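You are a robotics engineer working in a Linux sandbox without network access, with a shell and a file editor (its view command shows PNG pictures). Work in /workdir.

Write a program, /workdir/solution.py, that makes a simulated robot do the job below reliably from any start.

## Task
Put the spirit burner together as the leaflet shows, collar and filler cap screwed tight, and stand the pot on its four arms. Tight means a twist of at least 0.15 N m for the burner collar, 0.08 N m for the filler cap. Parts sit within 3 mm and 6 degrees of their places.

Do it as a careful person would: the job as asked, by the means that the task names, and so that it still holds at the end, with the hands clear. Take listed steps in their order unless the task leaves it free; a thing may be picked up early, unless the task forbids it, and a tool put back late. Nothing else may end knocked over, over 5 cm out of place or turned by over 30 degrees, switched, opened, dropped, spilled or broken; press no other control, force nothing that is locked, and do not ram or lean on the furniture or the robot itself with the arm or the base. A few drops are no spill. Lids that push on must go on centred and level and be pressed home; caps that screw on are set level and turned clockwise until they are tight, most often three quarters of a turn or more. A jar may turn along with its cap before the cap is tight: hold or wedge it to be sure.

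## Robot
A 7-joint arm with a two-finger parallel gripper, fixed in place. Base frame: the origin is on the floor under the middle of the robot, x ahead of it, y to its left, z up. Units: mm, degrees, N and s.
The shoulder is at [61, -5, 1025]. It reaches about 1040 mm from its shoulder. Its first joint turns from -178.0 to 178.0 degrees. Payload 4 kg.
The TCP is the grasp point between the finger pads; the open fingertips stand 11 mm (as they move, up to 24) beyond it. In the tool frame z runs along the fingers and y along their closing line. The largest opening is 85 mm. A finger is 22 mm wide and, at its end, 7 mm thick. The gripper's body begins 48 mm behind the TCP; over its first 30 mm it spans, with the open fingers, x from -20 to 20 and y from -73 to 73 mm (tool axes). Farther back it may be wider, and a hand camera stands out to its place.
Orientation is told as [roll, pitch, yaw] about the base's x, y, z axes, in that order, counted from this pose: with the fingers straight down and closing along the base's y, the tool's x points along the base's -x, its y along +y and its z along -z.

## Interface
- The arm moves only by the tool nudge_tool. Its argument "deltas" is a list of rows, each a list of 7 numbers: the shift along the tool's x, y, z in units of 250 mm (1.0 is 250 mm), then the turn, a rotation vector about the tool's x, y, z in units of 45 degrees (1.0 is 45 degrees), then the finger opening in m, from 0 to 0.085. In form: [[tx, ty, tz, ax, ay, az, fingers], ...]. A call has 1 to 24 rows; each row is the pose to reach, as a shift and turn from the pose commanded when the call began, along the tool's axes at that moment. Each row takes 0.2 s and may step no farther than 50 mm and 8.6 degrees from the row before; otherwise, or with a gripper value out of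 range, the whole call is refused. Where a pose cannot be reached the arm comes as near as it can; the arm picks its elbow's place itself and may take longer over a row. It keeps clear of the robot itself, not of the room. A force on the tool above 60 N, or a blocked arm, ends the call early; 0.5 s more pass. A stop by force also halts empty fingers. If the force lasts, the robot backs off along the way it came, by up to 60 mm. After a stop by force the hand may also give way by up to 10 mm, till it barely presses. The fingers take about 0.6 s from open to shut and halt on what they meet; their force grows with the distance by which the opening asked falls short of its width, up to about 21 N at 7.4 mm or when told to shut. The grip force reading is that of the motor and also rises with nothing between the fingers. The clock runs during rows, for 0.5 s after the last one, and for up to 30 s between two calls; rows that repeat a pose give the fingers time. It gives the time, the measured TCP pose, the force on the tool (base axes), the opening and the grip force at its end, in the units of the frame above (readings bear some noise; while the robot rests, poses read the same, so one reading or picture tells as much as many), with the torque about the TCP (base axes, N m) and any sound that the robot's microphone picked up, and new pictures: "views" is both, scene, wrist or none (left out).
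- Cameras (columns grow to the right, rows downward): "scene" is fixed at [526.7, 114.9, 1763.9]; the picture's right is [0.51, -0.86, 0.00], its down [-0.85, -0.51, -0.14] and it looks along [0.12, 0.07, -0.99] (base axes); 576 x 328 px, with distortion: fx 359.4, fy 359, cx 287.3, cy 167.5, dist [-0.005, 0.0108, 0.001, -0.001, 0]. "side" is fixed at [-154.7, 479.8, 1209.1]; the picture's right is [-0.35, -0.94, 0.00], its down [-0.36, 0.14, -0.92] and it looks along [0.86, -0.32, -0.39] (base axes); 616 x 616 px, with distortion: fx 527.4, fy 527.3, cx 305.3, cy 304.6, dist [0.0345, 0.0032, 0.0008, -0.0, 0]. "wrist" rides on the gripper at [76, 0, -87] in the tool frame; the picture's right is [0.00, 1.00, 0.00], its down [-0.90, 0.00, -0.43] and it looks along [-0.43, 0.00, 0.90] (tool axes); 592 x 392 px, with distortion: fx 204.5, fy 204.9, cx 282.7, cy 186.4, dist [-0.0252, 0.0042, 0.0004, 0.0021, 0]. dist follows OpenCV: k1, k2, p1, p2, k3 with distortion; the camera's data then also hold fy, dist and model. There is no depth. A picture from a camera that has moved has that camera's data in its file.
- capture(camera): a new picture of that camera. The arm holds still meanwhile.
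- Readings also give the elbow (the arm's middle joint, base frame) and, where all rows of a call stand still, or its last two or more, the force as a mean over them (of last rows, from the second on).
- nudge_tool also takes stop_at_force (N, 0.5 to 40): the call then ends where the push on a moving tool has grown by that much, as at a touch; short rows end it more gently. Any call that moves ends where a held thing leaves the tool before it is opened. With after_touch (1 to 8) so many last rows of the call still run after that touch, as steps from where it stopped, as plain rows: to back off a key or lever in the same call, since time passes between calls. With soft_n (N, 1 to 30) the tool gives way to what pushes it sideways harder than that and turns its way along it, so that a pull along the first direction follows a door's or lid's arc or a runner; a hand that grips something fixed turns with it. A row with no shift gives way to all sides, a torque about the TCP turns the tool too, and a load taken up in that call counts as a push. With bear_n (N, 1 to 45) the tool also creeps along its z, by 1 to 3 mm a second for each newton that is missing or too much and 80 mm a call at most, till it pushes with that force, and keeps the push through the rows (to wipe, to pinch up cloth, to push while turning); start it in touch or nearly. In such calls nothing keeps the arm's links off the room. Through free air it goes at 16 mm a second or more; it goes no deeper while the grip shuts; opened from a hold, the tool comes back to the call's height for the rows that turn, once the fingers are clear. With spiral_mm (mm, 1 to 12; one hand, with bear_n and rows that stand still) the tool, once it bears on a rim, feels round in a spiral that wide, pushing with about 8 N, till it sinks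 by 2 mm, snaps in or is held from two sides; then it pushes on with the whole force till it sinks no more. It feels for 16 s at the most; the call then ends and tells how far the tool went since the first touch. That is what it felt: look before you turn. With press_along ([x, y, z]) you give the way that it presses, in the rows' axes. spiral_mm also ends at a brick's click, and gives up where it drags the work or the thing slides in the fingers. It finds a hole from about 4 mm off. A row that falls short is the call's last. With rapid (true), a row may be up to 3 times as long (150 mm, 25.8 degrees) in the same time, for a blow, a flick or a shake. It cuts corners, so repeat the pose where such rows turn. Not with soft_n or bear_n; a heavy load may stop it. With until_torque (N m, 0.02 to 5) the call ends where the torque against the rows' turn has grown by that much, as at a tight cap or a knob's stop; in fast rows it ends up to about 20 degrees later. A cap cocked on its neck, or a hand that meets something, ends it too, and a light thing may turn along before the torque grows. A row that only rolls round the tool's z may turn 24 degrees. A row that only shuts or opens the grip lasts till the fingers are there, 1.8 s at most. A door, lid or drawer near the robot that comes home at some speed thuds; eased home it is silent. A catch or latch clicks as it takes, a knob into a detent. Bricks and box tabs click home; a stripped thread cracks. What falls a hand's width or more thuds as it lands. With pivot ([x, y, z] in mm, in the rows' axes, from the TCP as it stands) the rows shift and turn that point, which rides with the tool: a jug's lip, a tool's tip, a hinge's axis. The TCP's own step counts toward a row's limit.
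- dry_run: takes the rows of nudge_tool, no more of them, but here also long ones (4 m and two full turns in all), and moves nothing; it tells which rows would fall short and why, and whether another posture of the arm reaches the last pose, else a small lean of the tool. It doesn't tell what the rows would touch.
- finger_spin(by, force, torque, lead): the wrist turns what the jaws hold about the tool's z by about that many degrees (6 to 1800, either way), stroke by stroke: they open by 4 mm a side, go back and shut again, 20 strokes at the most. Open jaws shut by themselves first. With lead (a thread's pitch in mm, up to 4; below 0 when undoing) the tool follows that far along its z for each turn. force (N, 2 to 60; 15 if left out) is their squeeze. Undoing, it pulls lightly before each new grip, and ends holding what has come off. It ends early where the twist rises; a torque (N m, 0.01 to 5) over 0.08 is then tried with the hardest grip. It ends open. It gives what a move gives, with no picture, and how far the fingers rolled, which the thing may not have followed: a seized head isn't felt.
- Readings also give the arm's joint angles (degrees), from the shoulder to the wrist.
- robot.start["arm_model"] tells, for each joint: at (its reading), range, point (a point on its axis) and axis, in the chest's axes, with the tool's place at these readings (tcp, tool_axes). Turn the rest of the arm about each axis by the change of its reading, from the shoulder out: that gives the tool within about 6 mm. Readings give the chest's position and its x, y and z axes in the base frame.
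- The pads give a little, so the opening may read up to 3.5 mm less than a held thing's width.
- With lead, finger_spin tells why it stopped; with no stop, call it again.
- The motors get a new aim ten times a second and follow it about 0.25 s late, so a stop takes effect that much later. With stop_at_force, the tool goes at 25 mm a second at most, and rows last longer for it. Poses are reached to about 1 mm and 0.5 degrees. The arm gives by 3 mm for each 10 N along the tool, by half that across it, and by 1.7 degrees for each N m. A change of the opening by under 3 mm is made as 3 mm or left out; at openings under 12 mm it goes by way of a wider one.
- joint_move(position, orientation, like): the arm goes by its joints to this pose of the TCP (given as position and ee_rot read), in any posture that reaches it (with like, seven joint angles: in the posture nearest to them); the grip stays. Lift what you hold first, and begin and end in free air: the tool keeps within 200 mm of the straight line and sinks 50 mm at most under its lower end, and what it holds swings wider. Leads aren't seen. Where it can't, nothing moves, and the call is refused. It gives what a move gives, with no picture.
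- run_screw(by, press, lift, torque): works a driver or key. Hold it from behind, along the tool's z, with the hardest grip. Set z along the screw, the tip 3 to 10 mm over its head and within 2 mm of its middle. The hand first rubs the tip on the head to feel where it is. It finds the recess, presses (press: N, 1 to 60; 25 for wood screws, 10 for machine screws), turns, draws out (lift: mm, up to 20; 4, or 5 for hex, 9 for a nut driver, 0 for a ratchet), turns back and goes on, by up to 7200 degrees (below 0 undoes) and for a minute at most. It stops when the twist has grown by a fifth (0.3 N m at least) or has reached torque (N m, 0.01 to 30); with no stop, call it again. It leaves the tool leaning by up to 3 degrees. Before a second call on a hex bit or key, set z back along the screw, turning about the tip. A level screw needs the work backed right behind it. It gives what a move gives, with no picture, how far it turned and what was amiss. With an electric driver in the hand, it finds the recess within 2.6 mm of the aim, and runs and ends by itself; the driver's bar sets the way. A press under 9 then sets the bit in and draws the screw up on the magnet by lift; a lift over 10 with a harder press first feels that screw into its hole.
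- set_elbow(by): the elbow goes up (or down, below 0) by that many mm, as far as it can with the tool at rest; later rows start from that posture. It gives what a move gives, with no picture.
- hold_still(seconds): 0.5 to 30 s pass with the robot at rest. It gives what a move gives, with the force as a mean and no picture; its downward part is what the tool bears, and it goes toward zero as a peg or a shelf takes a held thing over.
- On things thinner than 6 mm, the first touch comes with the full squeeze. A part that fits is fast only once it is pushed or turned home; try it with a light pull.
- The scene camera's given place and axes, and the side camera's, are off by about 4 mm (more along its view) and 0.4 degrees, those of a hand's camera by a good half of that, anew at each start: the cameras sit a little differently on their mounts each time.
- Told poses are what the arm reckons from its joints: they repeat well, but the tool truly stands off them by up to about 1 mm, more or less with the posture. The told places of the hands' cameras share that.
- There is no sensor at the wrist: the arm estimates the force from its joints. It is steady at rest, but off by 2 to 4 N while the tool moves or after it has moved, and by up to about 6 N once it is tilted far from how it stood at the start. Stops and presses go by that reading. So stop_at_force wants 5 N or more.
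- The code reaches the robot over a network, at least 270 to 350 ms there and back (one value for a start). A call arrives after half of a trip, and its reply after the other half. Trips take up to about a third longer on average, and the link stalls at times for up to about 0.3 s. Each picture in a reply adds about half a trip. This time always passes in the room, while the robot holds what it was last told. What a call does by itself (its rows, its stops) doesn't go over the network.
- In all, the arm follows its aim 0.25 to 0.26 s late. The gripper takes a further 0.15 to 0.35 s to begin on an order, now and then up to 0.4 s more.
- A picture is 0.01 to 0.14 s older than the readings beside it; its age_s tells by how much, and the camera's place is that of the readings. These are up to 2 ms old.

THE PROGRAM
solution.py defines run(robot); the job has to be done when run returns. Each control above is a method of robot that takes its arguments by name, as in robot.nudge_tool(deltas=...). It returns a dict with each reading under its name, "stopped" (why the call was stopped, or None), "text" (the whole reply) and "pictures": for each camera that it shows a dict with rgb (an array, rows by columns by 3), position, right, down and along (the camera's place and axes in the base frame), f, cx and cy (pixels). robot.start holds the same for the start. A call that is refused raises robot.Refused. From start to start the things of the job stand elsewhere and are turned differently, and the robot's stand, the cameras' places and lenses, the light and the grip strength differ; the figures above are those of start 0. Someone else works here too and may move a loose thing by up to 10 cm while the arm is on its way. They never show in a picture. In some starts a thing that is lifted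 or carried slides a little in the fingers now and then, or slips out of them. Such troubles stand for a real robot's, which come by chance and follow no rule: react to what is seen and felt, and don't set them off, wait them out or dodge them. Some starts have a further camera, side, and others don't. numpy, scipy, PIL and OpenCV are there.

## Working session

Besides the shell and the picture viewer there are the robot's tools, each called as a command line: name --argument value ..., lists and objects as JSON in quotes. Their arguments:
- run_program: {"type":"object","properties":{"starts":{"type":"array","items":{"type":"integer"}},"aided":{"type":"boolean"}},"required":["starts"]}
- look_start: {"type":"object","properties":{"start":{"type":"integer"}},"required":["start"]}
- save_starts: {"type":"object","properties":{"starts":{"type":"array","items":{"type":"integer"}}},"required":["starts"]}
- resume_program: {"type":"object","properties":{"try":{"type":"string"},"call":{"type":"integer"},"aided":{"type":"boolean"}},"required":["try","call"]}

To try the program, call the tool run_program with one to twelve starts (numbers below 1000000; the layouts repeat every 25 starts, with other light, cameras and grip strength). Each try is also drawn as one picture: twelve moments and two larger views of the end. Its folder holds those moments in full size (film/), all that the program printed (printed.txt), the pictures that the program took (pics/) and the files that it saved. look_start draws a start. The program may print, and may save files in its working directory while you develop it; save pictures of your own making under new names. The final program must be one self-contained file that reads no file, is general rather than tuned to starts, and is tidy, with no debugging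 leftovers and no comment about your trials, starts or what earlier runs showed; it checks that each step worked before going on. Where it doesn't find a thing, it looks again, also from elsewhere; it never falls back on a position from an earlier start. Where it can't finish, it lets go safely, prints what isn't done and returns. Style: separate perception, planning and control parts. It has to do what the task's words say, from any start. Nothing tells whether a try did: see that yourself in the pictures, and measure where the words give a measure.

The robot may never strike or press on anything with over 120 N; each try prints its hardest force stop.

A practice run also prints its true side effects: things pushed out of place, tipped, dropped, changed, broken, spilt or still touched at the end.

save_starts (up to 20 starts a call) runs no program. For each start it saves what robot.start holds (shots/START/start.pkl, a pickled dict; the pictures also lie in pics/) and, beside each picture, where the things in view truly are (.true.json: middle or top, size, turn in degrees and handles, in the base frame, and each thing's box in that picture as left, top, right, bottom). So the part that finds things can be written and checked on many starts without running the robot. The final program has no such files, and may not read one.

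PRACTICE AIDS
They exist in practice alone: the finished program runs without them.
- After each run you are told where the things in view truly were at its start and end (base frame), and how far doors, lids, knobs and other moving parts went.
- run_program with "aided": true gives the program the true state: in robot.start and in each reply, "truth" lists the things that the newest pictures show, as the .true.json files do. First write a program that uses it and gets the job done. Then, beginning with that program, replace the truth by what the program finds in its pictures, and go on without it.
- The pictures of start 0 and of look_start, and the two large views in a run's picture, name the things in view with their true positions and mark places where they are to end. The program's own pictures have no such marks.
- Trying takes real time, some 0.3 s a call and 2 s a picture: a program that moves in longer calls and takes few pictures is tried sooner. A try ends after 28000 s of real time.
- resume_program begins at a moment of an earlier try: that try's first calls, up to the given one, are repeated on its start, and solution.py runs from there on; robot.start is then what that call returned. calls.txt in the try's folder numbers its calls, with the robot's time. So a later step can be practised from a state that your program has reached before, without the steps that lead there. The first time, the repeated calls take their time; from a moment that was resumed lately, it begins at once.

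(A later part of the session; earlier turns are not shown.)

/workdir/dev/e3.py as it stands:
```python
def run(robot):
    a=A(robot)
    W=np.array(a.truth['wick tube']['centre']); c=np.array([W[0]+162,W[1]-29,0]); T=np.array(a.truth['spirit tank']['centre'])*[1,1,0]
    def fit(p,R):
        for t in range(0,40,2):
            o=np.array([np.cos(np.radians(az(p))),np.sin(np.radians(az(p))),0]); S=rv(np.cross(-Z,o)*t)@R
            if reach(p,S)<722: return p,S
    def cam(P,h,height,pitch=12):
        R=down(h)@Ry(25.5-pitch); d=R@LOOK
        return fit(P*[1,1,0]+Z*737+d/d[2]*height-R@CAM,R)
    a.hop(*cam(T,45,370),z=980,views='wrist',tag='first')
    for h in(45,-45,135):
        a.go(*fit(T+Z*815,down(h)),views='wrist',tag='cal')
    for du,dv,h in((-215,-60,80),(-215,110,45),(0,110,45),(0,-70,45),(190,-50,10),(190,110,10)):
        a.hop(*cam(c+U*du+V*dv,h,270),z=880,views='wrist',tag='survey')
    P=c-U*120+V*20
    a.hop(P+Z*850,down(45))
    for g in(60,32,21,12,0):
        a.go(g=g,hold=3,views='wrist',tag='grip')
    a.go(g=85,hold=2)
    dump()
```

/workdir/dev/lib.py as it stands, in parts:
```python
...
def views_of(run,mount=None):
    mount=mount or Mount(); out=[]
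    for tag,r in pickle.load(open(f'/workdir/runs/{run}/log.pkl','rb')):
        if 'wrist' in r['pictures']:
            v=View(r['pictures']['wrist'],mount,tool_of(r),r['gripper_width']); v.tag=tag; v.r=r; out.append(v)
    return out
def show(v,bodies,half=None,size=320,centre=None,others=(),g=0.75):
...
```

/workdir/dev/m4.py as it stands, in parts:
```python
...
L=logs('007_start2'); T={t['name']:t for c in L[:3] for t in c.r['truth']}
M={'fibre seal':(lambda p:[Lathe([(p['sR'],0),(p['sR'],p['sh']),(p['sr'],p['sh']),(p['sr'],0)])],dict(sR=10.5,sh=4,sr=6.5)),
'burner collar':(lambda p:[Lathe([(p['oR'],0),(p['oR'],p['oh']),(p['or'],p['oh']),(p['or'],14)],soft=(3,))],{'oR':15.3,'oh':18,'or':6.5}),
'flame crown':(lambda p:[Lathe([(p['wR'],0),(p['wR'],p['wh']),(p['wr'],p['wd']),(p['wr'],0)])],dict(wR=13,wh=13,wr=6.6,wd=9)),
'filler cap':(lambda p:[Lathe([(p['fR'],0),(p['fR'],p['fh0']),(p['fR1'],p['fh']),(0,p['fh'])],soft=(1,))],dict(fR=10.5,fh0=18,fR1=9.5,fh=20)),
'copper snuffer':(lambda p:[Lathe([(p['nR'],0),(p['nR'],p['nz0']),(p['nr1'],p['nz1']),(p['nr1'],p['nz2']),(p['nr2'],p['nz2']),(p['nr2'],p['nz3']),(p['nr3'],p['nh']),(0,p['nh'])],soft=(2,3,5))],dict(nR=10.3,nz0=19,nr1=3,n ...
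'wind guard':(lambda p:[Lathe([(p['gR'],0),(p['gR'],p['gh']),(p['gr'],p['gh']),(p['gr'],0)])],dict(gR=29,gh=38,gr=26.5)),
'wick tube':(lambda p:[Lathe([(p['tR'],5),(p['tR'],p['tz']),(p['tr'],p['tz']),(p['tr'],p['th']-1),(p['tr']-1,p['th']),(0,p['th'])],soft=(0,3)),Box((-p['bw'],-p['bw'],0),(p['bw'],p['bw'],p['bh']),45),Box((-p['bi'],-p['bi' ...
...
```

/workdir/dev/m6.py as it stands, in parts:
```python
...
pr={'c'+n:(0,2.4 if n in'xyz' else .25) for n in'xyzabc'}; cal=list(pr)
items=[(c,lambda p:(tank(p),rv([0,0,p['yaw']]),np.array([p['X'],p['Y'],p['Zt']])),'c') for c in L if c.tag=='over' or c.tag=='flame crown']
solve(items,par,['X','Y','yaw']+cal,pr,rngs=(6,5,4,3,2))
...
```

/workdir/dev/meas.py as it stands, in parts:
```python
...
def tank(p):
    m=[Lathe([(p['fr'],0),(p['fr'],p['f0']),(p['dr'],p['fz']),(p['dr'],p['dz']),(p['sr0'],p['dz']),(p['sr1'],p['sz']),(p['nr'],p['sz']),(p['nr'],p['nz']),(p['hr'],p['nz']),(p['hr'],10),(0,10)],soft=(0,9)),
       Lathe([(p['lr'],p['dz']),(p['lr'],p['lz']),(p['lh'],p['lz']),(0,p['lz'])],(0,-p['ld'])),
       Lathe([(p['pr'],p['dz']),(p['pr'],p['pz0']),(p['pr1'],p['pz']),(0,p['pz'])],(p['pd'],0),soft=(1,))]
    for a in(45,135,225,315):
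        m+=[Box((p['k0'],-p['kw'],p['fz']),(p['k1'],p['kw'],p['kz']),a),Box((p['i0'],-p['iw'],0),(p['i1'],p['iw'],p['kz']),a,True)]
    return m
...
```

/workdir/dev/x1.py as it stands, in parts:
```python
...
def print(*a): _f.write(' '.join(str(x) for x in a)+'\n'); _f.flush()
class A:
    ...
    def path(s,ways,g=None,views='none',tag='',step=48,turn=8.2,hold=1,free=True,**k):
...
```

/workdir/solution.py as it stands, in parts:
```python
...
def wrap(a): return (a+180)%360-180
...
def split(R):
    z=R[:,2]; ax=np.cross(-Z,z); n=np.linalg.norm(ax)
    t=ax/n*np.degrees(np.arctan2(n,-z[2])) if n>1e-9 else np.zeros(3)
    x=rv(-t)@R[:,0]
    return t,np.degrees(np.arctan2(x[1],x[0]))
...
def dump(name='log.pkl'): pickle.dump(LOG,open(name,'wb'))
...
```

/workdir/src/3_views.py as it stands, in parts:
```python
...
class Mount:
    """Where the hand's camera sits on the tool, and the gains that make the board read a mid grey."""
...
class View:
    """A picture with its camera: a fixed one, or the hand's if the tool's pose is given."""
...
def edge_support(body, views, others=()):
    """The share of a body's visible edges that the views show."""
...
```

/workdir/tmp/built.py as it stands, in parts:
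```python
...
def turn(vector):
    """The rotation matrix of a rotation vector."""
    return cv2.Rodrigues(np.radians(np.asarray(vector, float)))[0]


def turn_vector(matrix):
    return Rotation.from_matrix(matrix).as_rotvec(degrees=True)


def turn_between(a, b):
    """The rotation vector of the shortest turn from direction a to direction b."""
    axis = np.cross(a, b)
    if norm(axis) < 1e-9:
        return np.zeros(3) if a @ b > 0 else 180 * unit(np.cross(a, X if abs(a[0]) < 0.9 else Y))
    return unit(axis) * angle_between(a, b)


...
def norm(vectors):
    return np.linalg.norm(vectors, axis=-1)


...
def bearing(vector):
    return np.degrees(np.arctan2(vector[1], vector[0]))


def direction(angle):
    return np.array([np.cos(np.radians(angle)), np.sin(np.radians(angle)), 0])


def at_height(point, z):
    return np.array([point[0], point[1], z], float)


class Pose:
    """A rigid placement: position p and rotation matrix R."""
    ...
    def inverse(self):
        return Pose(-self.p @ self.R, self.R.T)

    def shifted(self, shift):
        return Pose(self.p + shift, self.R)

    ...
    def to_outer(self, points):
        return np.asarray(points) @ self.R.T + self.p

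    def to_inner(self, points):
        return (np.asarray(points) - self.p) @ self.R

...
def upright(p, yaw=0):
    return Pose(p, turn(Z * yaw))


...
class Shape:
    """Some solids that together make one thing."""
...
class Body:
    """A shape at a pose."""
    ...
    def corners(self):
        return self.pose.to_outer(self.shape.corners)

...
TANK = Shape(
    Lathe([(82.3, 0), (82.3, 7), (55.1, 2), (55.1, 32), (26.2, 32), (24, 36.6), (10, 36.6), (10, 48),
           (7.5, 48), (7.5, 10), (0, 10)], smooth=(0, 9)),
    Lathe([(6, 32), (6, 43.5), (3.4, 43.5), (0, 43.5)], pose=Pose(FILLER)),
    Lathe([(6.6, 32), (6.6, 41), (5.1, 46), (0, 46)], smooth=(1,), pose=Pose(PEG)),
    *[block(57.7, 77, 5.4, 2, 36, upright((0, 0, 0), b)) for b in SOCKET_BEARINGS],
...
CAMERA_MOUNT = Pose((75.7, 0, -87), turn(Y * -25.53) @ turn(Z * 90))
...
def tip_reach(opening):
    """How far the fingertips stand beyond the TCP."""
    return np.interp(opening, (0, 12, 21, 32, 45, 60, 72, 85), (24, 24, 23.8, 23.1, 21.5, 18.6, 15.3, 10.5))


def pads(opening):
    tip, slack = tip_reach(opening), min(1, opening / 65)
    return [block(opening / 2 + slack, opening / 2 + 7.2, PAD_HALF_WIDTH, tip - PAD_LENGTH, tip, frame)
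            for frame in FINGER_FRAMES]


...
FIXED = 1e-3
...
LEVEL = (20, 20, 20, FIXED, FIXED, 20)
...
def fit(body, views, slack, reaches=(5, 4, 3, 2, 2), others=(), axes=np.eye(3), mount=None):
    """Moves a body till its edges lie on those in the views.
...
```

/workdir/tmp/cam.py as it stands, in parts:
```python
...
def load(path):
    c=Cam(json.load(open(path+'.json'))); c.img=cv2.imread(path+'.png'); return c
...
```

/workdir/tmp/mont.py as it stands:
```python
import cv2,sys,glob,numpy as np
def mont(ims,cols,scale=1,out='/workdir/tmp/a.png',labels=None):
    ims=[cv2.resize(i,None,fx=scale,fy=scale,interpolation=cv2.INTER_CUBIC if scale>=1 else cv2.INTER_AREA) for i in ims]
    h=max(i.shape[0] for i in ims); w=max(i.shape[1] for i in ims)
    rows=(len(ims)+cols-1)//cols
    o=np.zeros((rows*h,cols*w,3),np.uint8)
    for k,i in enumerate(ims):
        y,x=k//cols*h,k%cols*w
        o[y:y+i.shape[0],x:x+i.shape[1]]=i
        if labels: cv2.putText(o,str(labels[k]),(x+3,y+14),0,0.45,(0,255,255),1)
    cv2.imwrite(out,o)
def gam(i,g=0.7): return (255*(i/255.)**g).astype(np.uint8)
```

View /workdir/tmp/a.png

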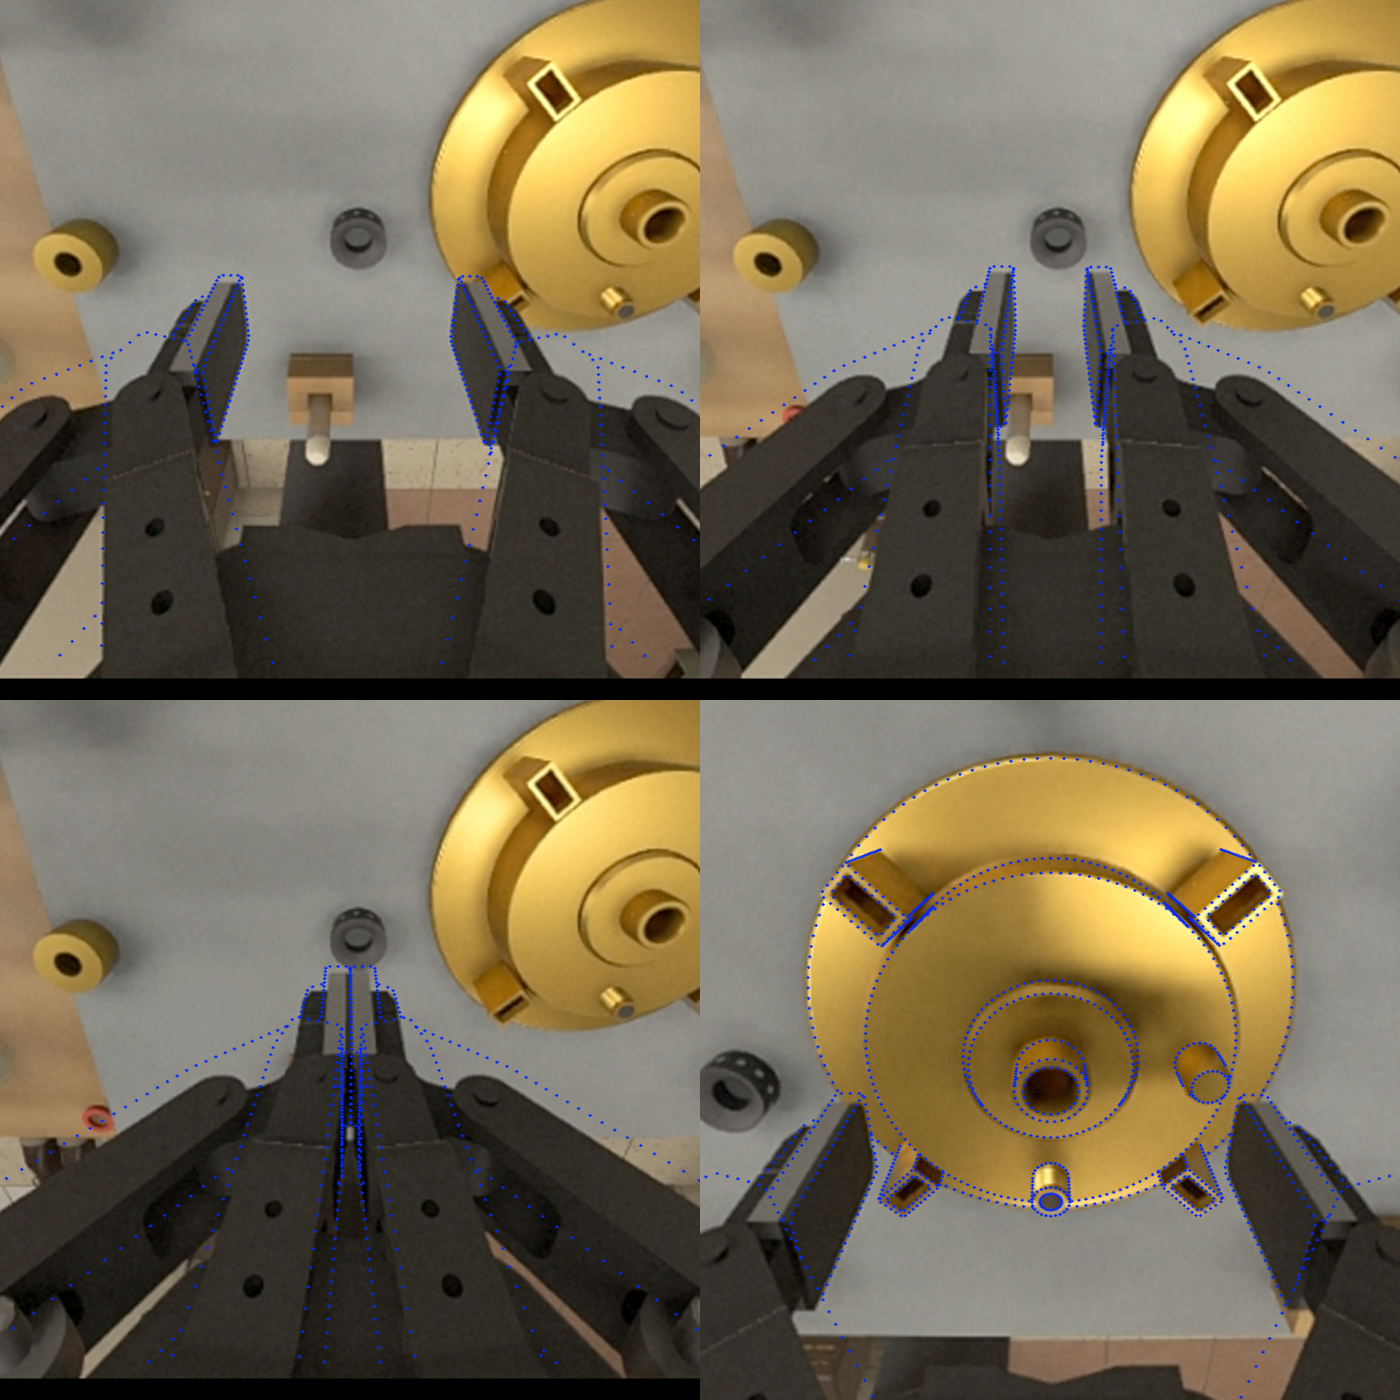

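```bash
cd /workdir; cat > tmp/t1.py <<'E'
import sys; sys.path.insert(0,'/workdir/dev')
from lib import *
C=pickle.load(open('tmp/cal8.pkl','rb')); ims=[]
for s in [3,4,6,8,10,14,17,18,19,20,22,23]:
    L=views_of(f'008_start{s}'); t=[t for t in L[0].r['truth'] if t['name']=='spirit tank'][0]; m=L[0].mount
    b=Body(TANK,upright(at_height(t['centre'],737)+[2,-2,4],t['yaw']+2)); V=[v for v in L if v.tag in('first','cal')]
    t0=time.time(); fit(b,V[:1],LEVEL); fit(b,V,LEVEL,(10,8,6,5,4,3,2,2),mount=m)
    p=Body(Shape(*pads(V[1].opening)),V[1].tool); fit(p,V[1:2],(5,5,5,FIXED,FIXED,FIXED),(4,3,2))
    print(s,m.pose.p-CAMERA_MOUNT.p,turn_vector(m.pose.R@CAMERA_MOUNT.R.T),np.array([C[s]['c'+n] for n in 'xyzabc']),V[1].tool.to_inner(p.pose.p),round(C[s]['px'],1),round(C[s]['e21'],1) if 'e21' in C[s] else '')
    if s in(4,10,19,23):
      for v in(V[1],[v for v in L if v.tag=='grip'][2]): ims.append(show(v,[Body(Shape(*pads(v.opening)),v.tool)],22,380,v.tool.to_outer([5,v.opening/2*(v.opening>50),5])))
mont(ims,4)
E
python3 tmp/t1.py
```

```text
3 [ 1.63  0.77 -3.49] [-0.37 -0.04 -0.33] [ 1.59  0.51 -4.28 -0.26 -0.02 -0.68] [ 0.58 -0.15  0.05] 11.4 23.3
4 [-0.07 -0.04 -5.28] [-0.02  0.21  0.05] [ 0.   -0.08 -5.52 -0.04  0.2   0.06] [ 1.04 -0.28 -0.4 ] 11.2 23.9
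6 [ 2.48 -1.48 -3.17] [-0.12  0.04  0.02] [ 2.53 -1.53 -3.33 -0.08  0.03 -0.1 ] [ 0.87 -0.24 -0.44] 11.2 23.9
8 [ 2.75  0.28 -2.55] [-0.04 -0.04 -0.39] [ 2.84  0.12 -3.    0.03 -0.05 -0.64] [ 0.82 -0.02 -0.04] 11.3 23.6
10 [ 0.82 -0.77 -1.65] [-0.04 -0.21 -0.39] [ 1.05 -0.89 -0.69 -0.03 -0.29 -0.48] [ 0.5   0.01 -0.07] 11.2 24.8
14 [ 4.13 -0.53 -1.36] [ 0.24  0.05 -0.27] [ 4.23 -0.65 -1.52  0.29  0.02 -0.45] [ 0.82 -0.12 -0.11] 11.2 23.9
17 [3.66 3.34 1.95] [-0.25  0.08 -0.08] [ 3.72  3.41  1.4  -0.23  0.08 -0.07] [ 0.62  0.07 -0.05] 11.1 23.4
18 [0.58 1.39 1.22] [-0.2   0.04 -0.01] [ 0.66  1.47  1.41 -0.17  0.02 -0.02] [ 0.73  0.26 -0.32] 11.3 24.1
19 [ 0.08 -1.22  0.77] [-0.24 -0.04 -0.06] [ 0.19 -1.41  0.7  -0.27 -0.07 -0.14] [ 0.61 -0.01 -0.16] 11.1 23.8
20 [ 2.91 -1.84 -1.22] [-0.21 -0.01 -0.16] [ 2.95 -2.12 -1.48 -0.09 -0.02 -0.58] [ 0.58 -0.13 -0.3 ] 11.3 23.2
22 [ 1.14 -0.06  1.7 ] [-0.07  0.09 -0.25] [ 1.24 -0.17  1.45 -0.04  0.06 -0.37] [ 0.52 -0.04 -0.07] 11.2 23.4
23 [-0.33 -1.15 -2.39] [-0.29 -0.14 -0.44] [-0.24 -1.45 -1.82 -0.25 -0.18 -0.74] [ 0.88 -0.26 -0.28] 11.3 24.1
```

View /workdir/tmp/a.png

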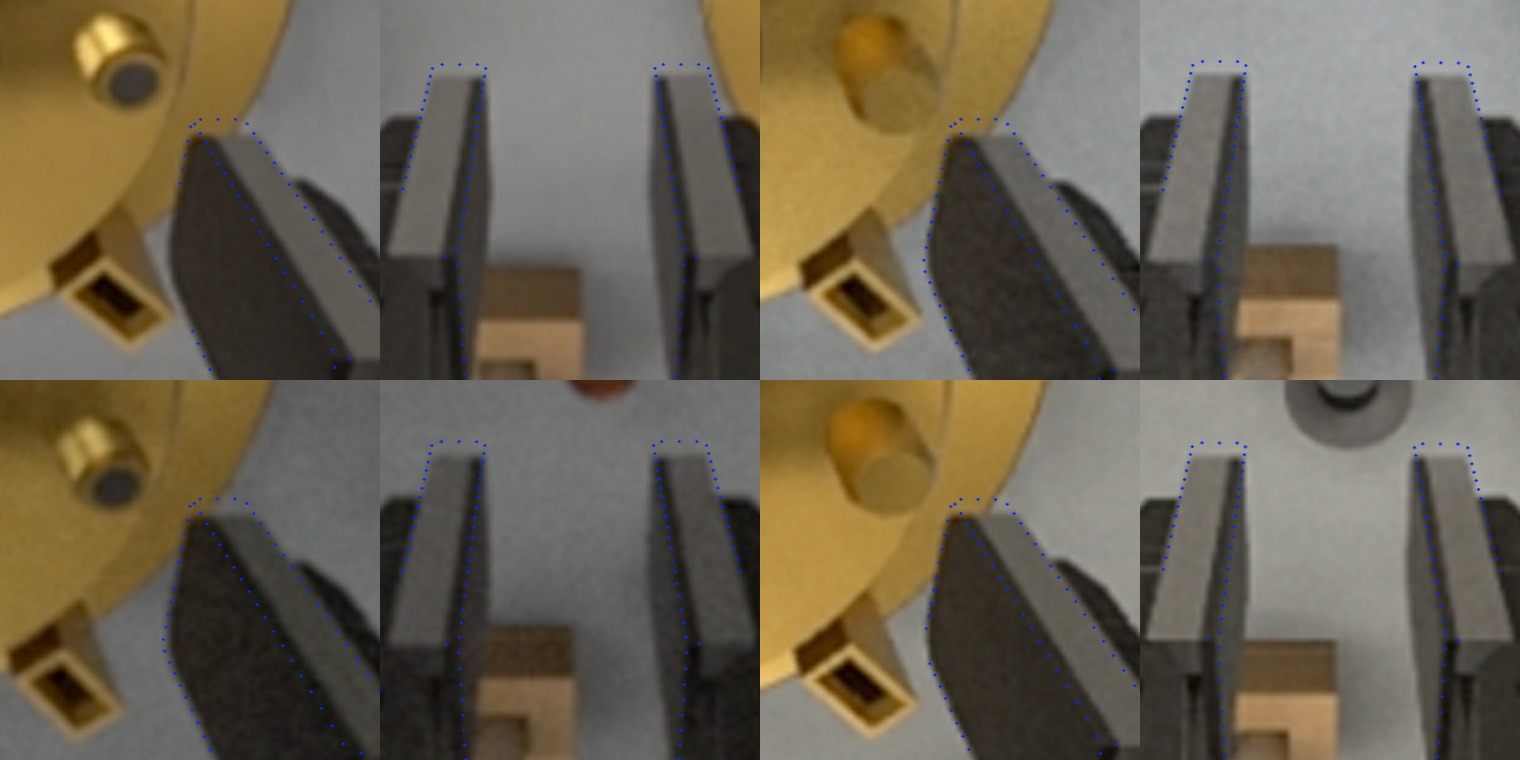

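```bash
cd /workdir; cat > src/7_control.py <<'E'
# ======================================================================================
# Control
# ======================================================================================

DOWN = np.diag([1.0, -1, -1])


def pointing_down(heading):
    """The tool's axes with the fingers straight down and the camera's side toward a heading."""
    return turn(Z * heading) @ DOWN


def lean_and_heading(axes):
    lean = turn_between(-Z, axes[:, 2])
    return lean, bearing(turn(-lean) @ axes[:, 0])


def wrist_roll(tool):
    """About what the last joint reads at a pose."""
    return wrap(lean_and_heading(tool.R)[1] - bearing(tool.p - SHOULDER))


class Arm:
    """Moves the tool through poses of the base frame and keeps the latest readings."""

    def __init__(self, robot):
        self.robot = robot
        self.mount = Mount()
        self.reading = robot.start
        self.aim = self.tool
        self.opening = min(FULL_OPENING, self.width)

    @property
    def tool(self):
        angles = Rotation.from_euler("xyz", self.reading["ee_rot"], degrees=True)
        return Pose(self.reading["position"], angles.as_matrix() @ pointing_down(180))

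    @property
    def width(self):
        return self.reading["gripper_width"]

    @property
    def force(self):
        return np.array(self.reading.get("mean force") or self.reading["ft_force"])

    @property
    def twist(self):
        return self.reading["moment"][2]

    def view(self):
        """The hand camera's picture of where the arm now stands."""
        pictures = self.reading.get("pictures") or {}
        picture = pictures.get("wrist") or self.robot.capture(camera="wrist")["pictures"]["wrist"]
        return View(picture, self.mount, self.tool, self.width)

    def rows(self, poses):
        steps = [self.aim.inverse() @ pose for pose in poses]
        return [[*map(float, np.r_[step.p / 250, turn_vector(step.R) / 45, self.opening / 1000])] for step in steps]

    def send(self, poses, look=False, **options):
        """Runs through the poses, one a row. Tells whether the tool got to the last one."""
        for first in range(0, len(poses), 24):
            batch = poses[first:first + 24]
            views = "wrist" if look and first + 24 >= len(poses) else "none"
            self.reading = self.robot.nudge_tool(deltas=self.rows(batch), views=views, **options)
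            goal, tool = batch[-1], self.tool
            miss, twist = tool.p - goal.p, turn_vector(tool.R @ goal.R.T)
            # The readings scatter about the commanded pose, so a small miss moves the reckoning only a little.
            trust = 1 if self.reading["stopped"] or norm(miss) > 1.5 or norm(twist) > 1 else 0.25
            self.aim = Pose(goal.p + trust * miss, turn(trust * twist) @ goal.R)
            if self.reading["stopped"] or norm(miss) > 5 or norm(twist) > 3:
                return False
        return True

    def path(self, goals, step=45, swing=8):
        """Poses along straight lines through the goals, turning the way that keeps the last joint in range."""
        poses, here = [], self.aim
        joint = self.reading["joint angles"][6]
        roll = joint + wrap(wrist_roll(here) - joint)
        for goal in goals:
            (lean, heading), (new_lean, new_heading) = lean_and_heading(here.R), lean_and_heading(goal.R)
            change = wrap(new_heading - heading)
            if abs(change) > 20:
                change += 360 * round((wrist_roll(goal) - roll - change) / 360)
            count = int(max(norm(goal.p - here.p) / step, (abs(change) + norm(new_lean - lean)) / swing)) + 1
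            for share in np.arange(1, count + 1) / count:
                axes = turn(lean + share * (new_lean - lean)) @ pointing_down(heading + share * change)
                poses.append(Pose(here.p + share * (goal.p - here.p), axes))
            here, roll = goal, roll + change + wrap(wrist_roll(goal) - roll - change)
        return poses

    def move(self, *goals, step=45, look=False, **options):
        poses = self.path(goals, step)
        return self.send(poses + poses[-1:], look, **options)

    def set_opening(self, opening, look=False):
        self.opening = float(np.clip(opening, 0, FULL_OPENING))
        self.send([self.aim] * 3, look)

    def call(self, name, **arguments):
        self.reading = getattr(self.robot, name)(**arguments)
        self.aim = self.tool


E
cat > dev/hooks.py <<'E'


# ---- dev hooks
import pickle as _pk, time as _time
LOG=[]; TAG=['']; TRUTH={}
_f=open('log.txt','a'); _t0=_time.time()
np.set_printoptions(precision=2,suppress=True,linewidth=200)
def print(*a): _f.write(' '.join(f'{x:.2f}' if isinstance(x,float) else str(x) for x in a)+'\n'); _f.flush()
_known=('time_s','position','ee_rot','ft_force','mean force','moment','gripper_width','grip_force','joint angles','elbow',"joints allow a turn about the tool's z of",'chest position','chest axes')
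class Spy:
    def __init__(s,r): s._r=r; s.start=r.start; s.Refused=r.Refused; s.n=0; s.last=r.start; s.note('start',r.start,{})
    def note(s,name,r,k):
        if 'position' in r: s.last=r
        for t in r.get('truth') or []:
            if t['name']!='pot arm': TRUTH[t['name']]=t
        arms=[t for t in r.get('truth') or [] if t['name']=='pot arm']
        if arms: TRUTH['arms']=arms
        if r.get('pictures'): LOG.append((TAG[0],dict(s.last,pictures=r['pictures'],truth=r.get('truth'),n=s.n)))
        if 'position' in r:
            o={a:b for a,b in k.items() if a not in('deltas','views')}
            print(f"  #{s.n} {r['time_s']:.0f}s",name[:5],len(k.get('deltas',[])),o or '',r['position'],r['ee_rot'],'F',r.get('mean force') or r['ft_force'],r['moment'],'w',r['gripper_width'],r['grip_force'],np.round(r['joint angles']).astype(int).tolist(),'STOP '+r['stopped'] if r['stopped'] else '',f'pic{len(LOG)-1}' if r.get('pictures') else '',*[l for l in r['text'].split('\n') if l.split(':')[0] not in _known and l not in('done','')and l!=r['stopped']])
        else: print(f'  #{s.n}',name,f'pic{len(LOG)-1}' if r.get('pictures') else r['text'][:300])
    def __getattr__(s,name):
        def f(**k):
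            r=getattr(s._r,name)(**k); s.n+=1; s.note(name,r,k); return r
        return f
_run=run
def run(robot):
    try: _run(Spy(robot))
    finally: print('real',round(_time.time()-_t0)); _pk.dump(LOG,open('log.pkl','wb'))
E
cat > dev/e5.py <<'E'
def run(robot):
    a=Arm(robot)
    def tag(s): TAG[0]=s; print('==',s)
    def hop(p,z=880,**k): return a.move(Pose(at_height(a.aim.p,max(z,a.aim.p[2])),a.aim.R),Pose(at_height(p.p,max(z,p.p[2])),p.R),p,**k)
    t=TRUTH['spirit tank']; tank=Body(TANK,upright(at_height(t['centre'],737),t['yaw'])); T=tank.pose.p
    tag('cal'); V=[]
    hop(Pose(T+Z*270,pointing_down(45)),look=True); V.append(a.view())
    for h in(45,-45,135): a.move(Pose(T+Z*85,pointing_down(h)),look=True); V.append(a.view())
    fit(tank,V,LEVEL,(10,8,6,5,4,3,2,2),mount=a.mount); z0=tank.pose.p[2]; print('tank',tank.pose.p,tank.pose.yaw,a.mount.pose.p)
    built=[]
    def pick(name,shape,body,h,tips,w,dx=0,pre=14,slack=STANDING,others=()):
        tag('pick '+name); P=body.pose.p; top=body.corners[:,2].max(); V=[]
        a.opening=85
        for k,hh in enumerate((h-70 if h>0 else h+70,h)):
            hop(Pose(at_height(P,max(top+45,z0+75))-direction(hh)*20,pointing_down(hh)),z=z0+125,look=True); V.append(a.view())
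        fit(body,V,slack,others=others); print('found',body.pose.p,body.pose.p-P,body.pose.tilt,edge_support(body,V,others))
        g=Pose(body.pose.to_outer([dx,0,tips])+Z*tip_reach(w),pointing_down(h))
        a.opening=min(85,w+pre); a.move(Pose(at_height(g.p,top+32),g.R))
        a.move(g,step=5,stop_at_force=8)
        a.set_opening(0); held=a.tool.inverse()@body.pose; held.p[1]=0
        a.move(a.aim.shifted(Z*30),step=8)
        a.move(Pose(at_height(a.aim.p,z0+115+(g.p-body.pose.p)[2]),a.aim.R),look=True); v=a.view()
        b=fit(Body(shape,a.tool@held),[v],(3,.5,3,1,3,FIXED),axes=a.tool.R); m=a.tool.inverse()@b.pose
        print('in hand',held.p,m.p-held.p,turn_vector(m.R@held.R.T),edge_support(b,[v]),'w',a.width)
        return held
    def over(name,shape,held,where,h,z,R=None):
        tag('put '+name)
        def goal(zz):
            Rt=pointing_down(h) if R is None else tank.pose.R@R@held.R.T
            return Pose(tank.pose.to_outer(where+Z*zz)-Rt@held.p,Rt)
        hop(goal(z+12),z=a.aim.p[2],look=True); v=a.view(); b=Body(shape,a.tool@held); old=tank.pose
        fit(tank,[v],STANDING,others=[b]+built); print('tank moved',tank.pose.p-old.p,tank.pose.yaw-old.yaw,edge_support(tank,[v],[b]+built))
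        a.move(goal(z+2),step=10)
        return goal
    def rel(held): return tank.pose.to_inner((a.tool@held).p)
    def lower(goal,held,z,expect):
        a.move(goal(z),step=1.2,stop_at_force=7); a.send([a.aim]*3); print('down at',rel(held),a.force)
        if rel(held)[2]>expect:
            a.send([a.aim]*3,bear_n=10,spiral_mm=3,look=True); print('after spiral',rel(held),a.force)
    def leave(name,shape,held,w):
        b=Body(shape,a.tool@held); a.set_opening(w+10); a.move(a.aim.shifted(Z*45),step=10); tag('see '+name); a.opening=85
        a.move(Pose(tank.pose.p+Z*(b.corners[:,2].max()-z0+45),a.aim.R),look=True); V=[a.view()]
        a.move(Pose(a.aim.p+a.aim.R[:,0]*50,a.aim.R@turn(Y*-15)),look=True); V.append(a.view())
        fit(b,V,(5,5,10,2,2,FIXED if name!='arm' else 2),others=[tank]+built); print('lies at',tank.pose.to_inner(b.pose.p),b.pose.tilt,edge_support(b,V,[tank]+built)); built.append(b)
        a.move(Pose(a.aim.p+Z*20,pointing_down(lean_and_heading(a.aim.R)[1])))
    def part(name,shape,z=0): return Body(shape,upright(at_height(TRUTH[name]['centre'],z0+z)))
    O=np.zeros(3); yaw=tank.pose.yaw
    def near(*hs): return min((wrap(h) for h in hs),key=lambda h:abs(wrap(h-30)))
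    w=part('wick tube',WICK,5); held=pick('wick',WICK,w,45,31,12,others=[Body(WICK_BLOCK,upright(at_height(w.pose.p,z0),45))])
    lower(over('wick',WICK,held,O,45,48),held,12,40); leave('wick',WICK,held,12); top=built[0].pose.p[2]-z0+50
    held=pick('seal',SEAL,part('fibre seal',SEAL),45,0.8,21); lower(over('seal',SEAL,held,O,45,top),held,42,52); leave('seal',SEAL,held,21)
    held=pick('collar',COLLAR,part('burner collar',COLLAR),45,5,32); lower(over('collar',COLLAR,held,O,120,top),held,34,50)
    a.send([a.aim]*3,look=True)
    def screw(held,w,arc,limit,strokes):
        for k in range(strokes):
            for i in range(arc//30):
                a.send([Pose(a.aim.p,turn(Z*-6*j)@a.aim.R) for j in (1,2,3,4,5,5,5)],bear_n=8); print('   stroke',k,i,rel(held),a.twist)
                if abs(a.twist)>limit: return
            a.set_opening(w+7); a.send([Pose(a.aim.p,turn(Z*j)@a.aim.R) for j in range(15,arc+1,15)]); a.set_opening(0)
    screw(held,32,180,0.22,5); leave('collar',COLLAR,held,32)
    held=pick('crown',CROWN,part('flame crown',CROWN),45,3,27); lower(over('crown',CROWN,held,O,45,top),held,48,62); leave('crown',CROWN,held,27)
    held=pick('cap',CAP,part('filler cap',CAP),45,6,21); lower(over('cap',CAP,held,FILLER,near(yaw+90,yaw-90)+45,44),held,28,42)
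    screw(held,21,90,0.13,10); leave('cap',CAP,held,17)
    held=pick('guard',GUARD,part('wind guard',GUARD),45,24,58); lower(over('guard',GUARD,held,O,near(yaw+45,yaw+135,yaw-45,yaw-135),top),held,28,34); leave('guard',GUARD,held,58)
    held=pick('snuffer',SNUFFER,part('copper snuffer',SNUFFER),45,8,21); lower(over('snuffer',SNUFFER,held,PEG,near(yaw,yaw+180),48),held,28,40); leave('snuffer',SNUFFER,held,21)
E
cat > dev/build.sh <<'E'
#!/bin/bash
cd /workdir; cat src/*.py $@ dev/hooks.py > solution.py; python3 -m py_compile solution.py
E
chmod +x dev/build.sh; dev/build.sh dev/e5.py
```

```text
(no output)
```

run_program --starts '[2,15]' --aided true

```text
start 2: the program ran to its end; ended at 289 s after 122 calls; force stops 1, the hardest at 60 N; side effects: none; picture: runs/011_start2/film.png
truly, at the start (base frame, mm): spirit tank middle [543.0, 208.0, 761.0], turned -48.0 degrees; wick tube middle [396.0, 247.0, 767.0], turned -45.0 degrees; fibre seal middle [306.0, 337.0, 739.0], turned -29.0 degrees; flame crown middle [482.0, 330.0, 743.0], turned -144.0 degrees; wind guard middle [457.0, 447.0, 756.0], turned -87.0 degrees; copper snuffer middle [562.0, 390.0, 757.0], turned 141.0 degrees; pot arm middle [593.0, 87.0, 779.0], turned -135.0 degrees; pot arm middle [620.0, 60.0, 779.0], turned -135.0 degrees; pot arm middle [647.0, 33.0, 779.0], turned -135.0 degrees; pot arm middle [674.0, 6.0, 779.0], turned -135.0 degrees; one cup pot middle [781.0, 198.0, 778.0], turned -53.0 degrees; burner collar middle [315.0, 261.0, 746.0], turned -31.0 degrees; filler cap middle [646.0, 126.0, 747.0], turned 21.0 degrees; arm rack middle [619.0, 32.0, 749.0], turned -45.0 degrees; dry tag middle [833.0, -182.0, 767.0], turned 45.0 degrees
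truly, at the end (base frame, mm): spirit tank middle [543.0, 208.0, 761.0], turned -48.0 degrees; wick tube middle [542.0, 208.0, 776.0], turned -45.0 degrees; fibre seal middle [306.0, 337.0, 739.0], turned -29.0 degrees; flame crown middle [542.0, 208.0, 804.0], turned -144.0 degrees; wind guard middle [543.0, 208.0, 788.0], turned -134.0 degrees; copper snuffer middle [572.0, 176.0, 789.0], turned 48.0 degrees; pot arm middle [592.0, 88.0, 779.0], turned -135.0 degrees; pot arm middle [620.0, 60.0, 779.0], turned -135.0 degrees; pot arm middle [647.0, 33.0, 779.0], turned -135.0 degrees; pot arm middle [674.0, 6.0, 779.0], turned -135.0 degrees; one cup pot middle [781.0, 198.0, 778.0], turned -53.0 degrees; burner collar middle [543.0, 208.0, 788.0], turned 14.0 degrees; filler cap middle [511.0, 179.0, 784.0], turned 34.0 degrees; grey work board middle [559.0, 219.0, 731.0], turned -45.0 degrees; arm rack middle [618.0, 31.0, 749.0], turned -45.0 degrees; wick block middle [396.0, 247.0, 747.0], turned -45.0 degrees

start 15: the program ran to its end; ended at 424 s after 174 calls; force stops 0; side effects: none; picture: runs/011_start15/film.png
truly, at the start (base frame, mm): spirit tank middle [559.0, 317.0, 761.0], turned 133.0 degrees; wick tube middle [396.0, 318.0, 767.0], turned -45.0 degrees; fibre seal middle [440.0, 209.0, 739.0], turned 123.0 degrees; flame crown middle [443.0, 370.0, 743.0], turned -45.0 degrees; wind guard middle [440.0, 457.0, 756.0], turned 109.0 degrees; copper snuffer middle [547.0, 501.0, 757.0], turned -87.0 degrees; pot arm middle [593.0, 158.0, 779.0], turned -135.0 degrees; pot arm middle [620.0, 131.0, 779.0], turned -135.0 degrees; pot arm middle [647.0, 104.0, 779.0], turned -135.0 degrees; pot arm middle [674.0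, 77.0, 779.0], turned -135.0 degrees; one cup pot middle [770.0, 221.0, 778.0], turned -57.0 degrees; burner collar middle [320.0, 332.0, 746.0], turned -134.0 degrees; filler cap middle [438.0, 284.0, 747.0], turned -35.0 degrees; wick block middle [396.0, 318.0, 747.0], turned -45.0 degrees; arm rack middle [619.0, 103.0, 749.0], turned -45.0 degrees; grey work board middle [559.0, 290.0, 731.0], turned -45.0 degrees
truly, at the end (base frame, mm): spirit tank middle [560.0, 317.0, 761.0], turned 133.0 degrees; wick tube middle [560.0, 317.0, 776.0], turned -36.0 degrees; fibre seal middle [560.0, 317.0, 787.0], turned 122.0 degrees; flame crown middle [389.0, 392.0, 743.0], turned -44.0 degrees; wind guard middle [560.0, 317.0, 788.0], turned 62.0 degrees; copper snuffer middle [531.0, 348.0, 789.0], turned -177.0 degrees; pot arm middle [594.0, 158.0, 779.0], turned -135.0 degrees; pot arm middle [620.0, 131.0, 779.0], turned -135.0 degrees; pot arm middle [647.0, 104.0, 779.0], turned -135.0 degrees; pot arm middle [674.0, 77.0, 779.0], turned -135.0 degrees; one cup pot middle [770.0, 221.0, 778.0], turned -57.0 degrees; burner collar middle [560.0, 317.0, 786.0], turned 152.0 degrees; filler cap middle [592.0, 346.0, 782.0], turned -99.0 degrees; grey work board middle [559.0, 290.0, 731.0], turned -45.0 degrees; arm rack middle [619.0, 103.0, 749.0], turned -45.0 degrees; wick block middle [396.0, 318.0, 747.0], turned -45.0 degrees
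```

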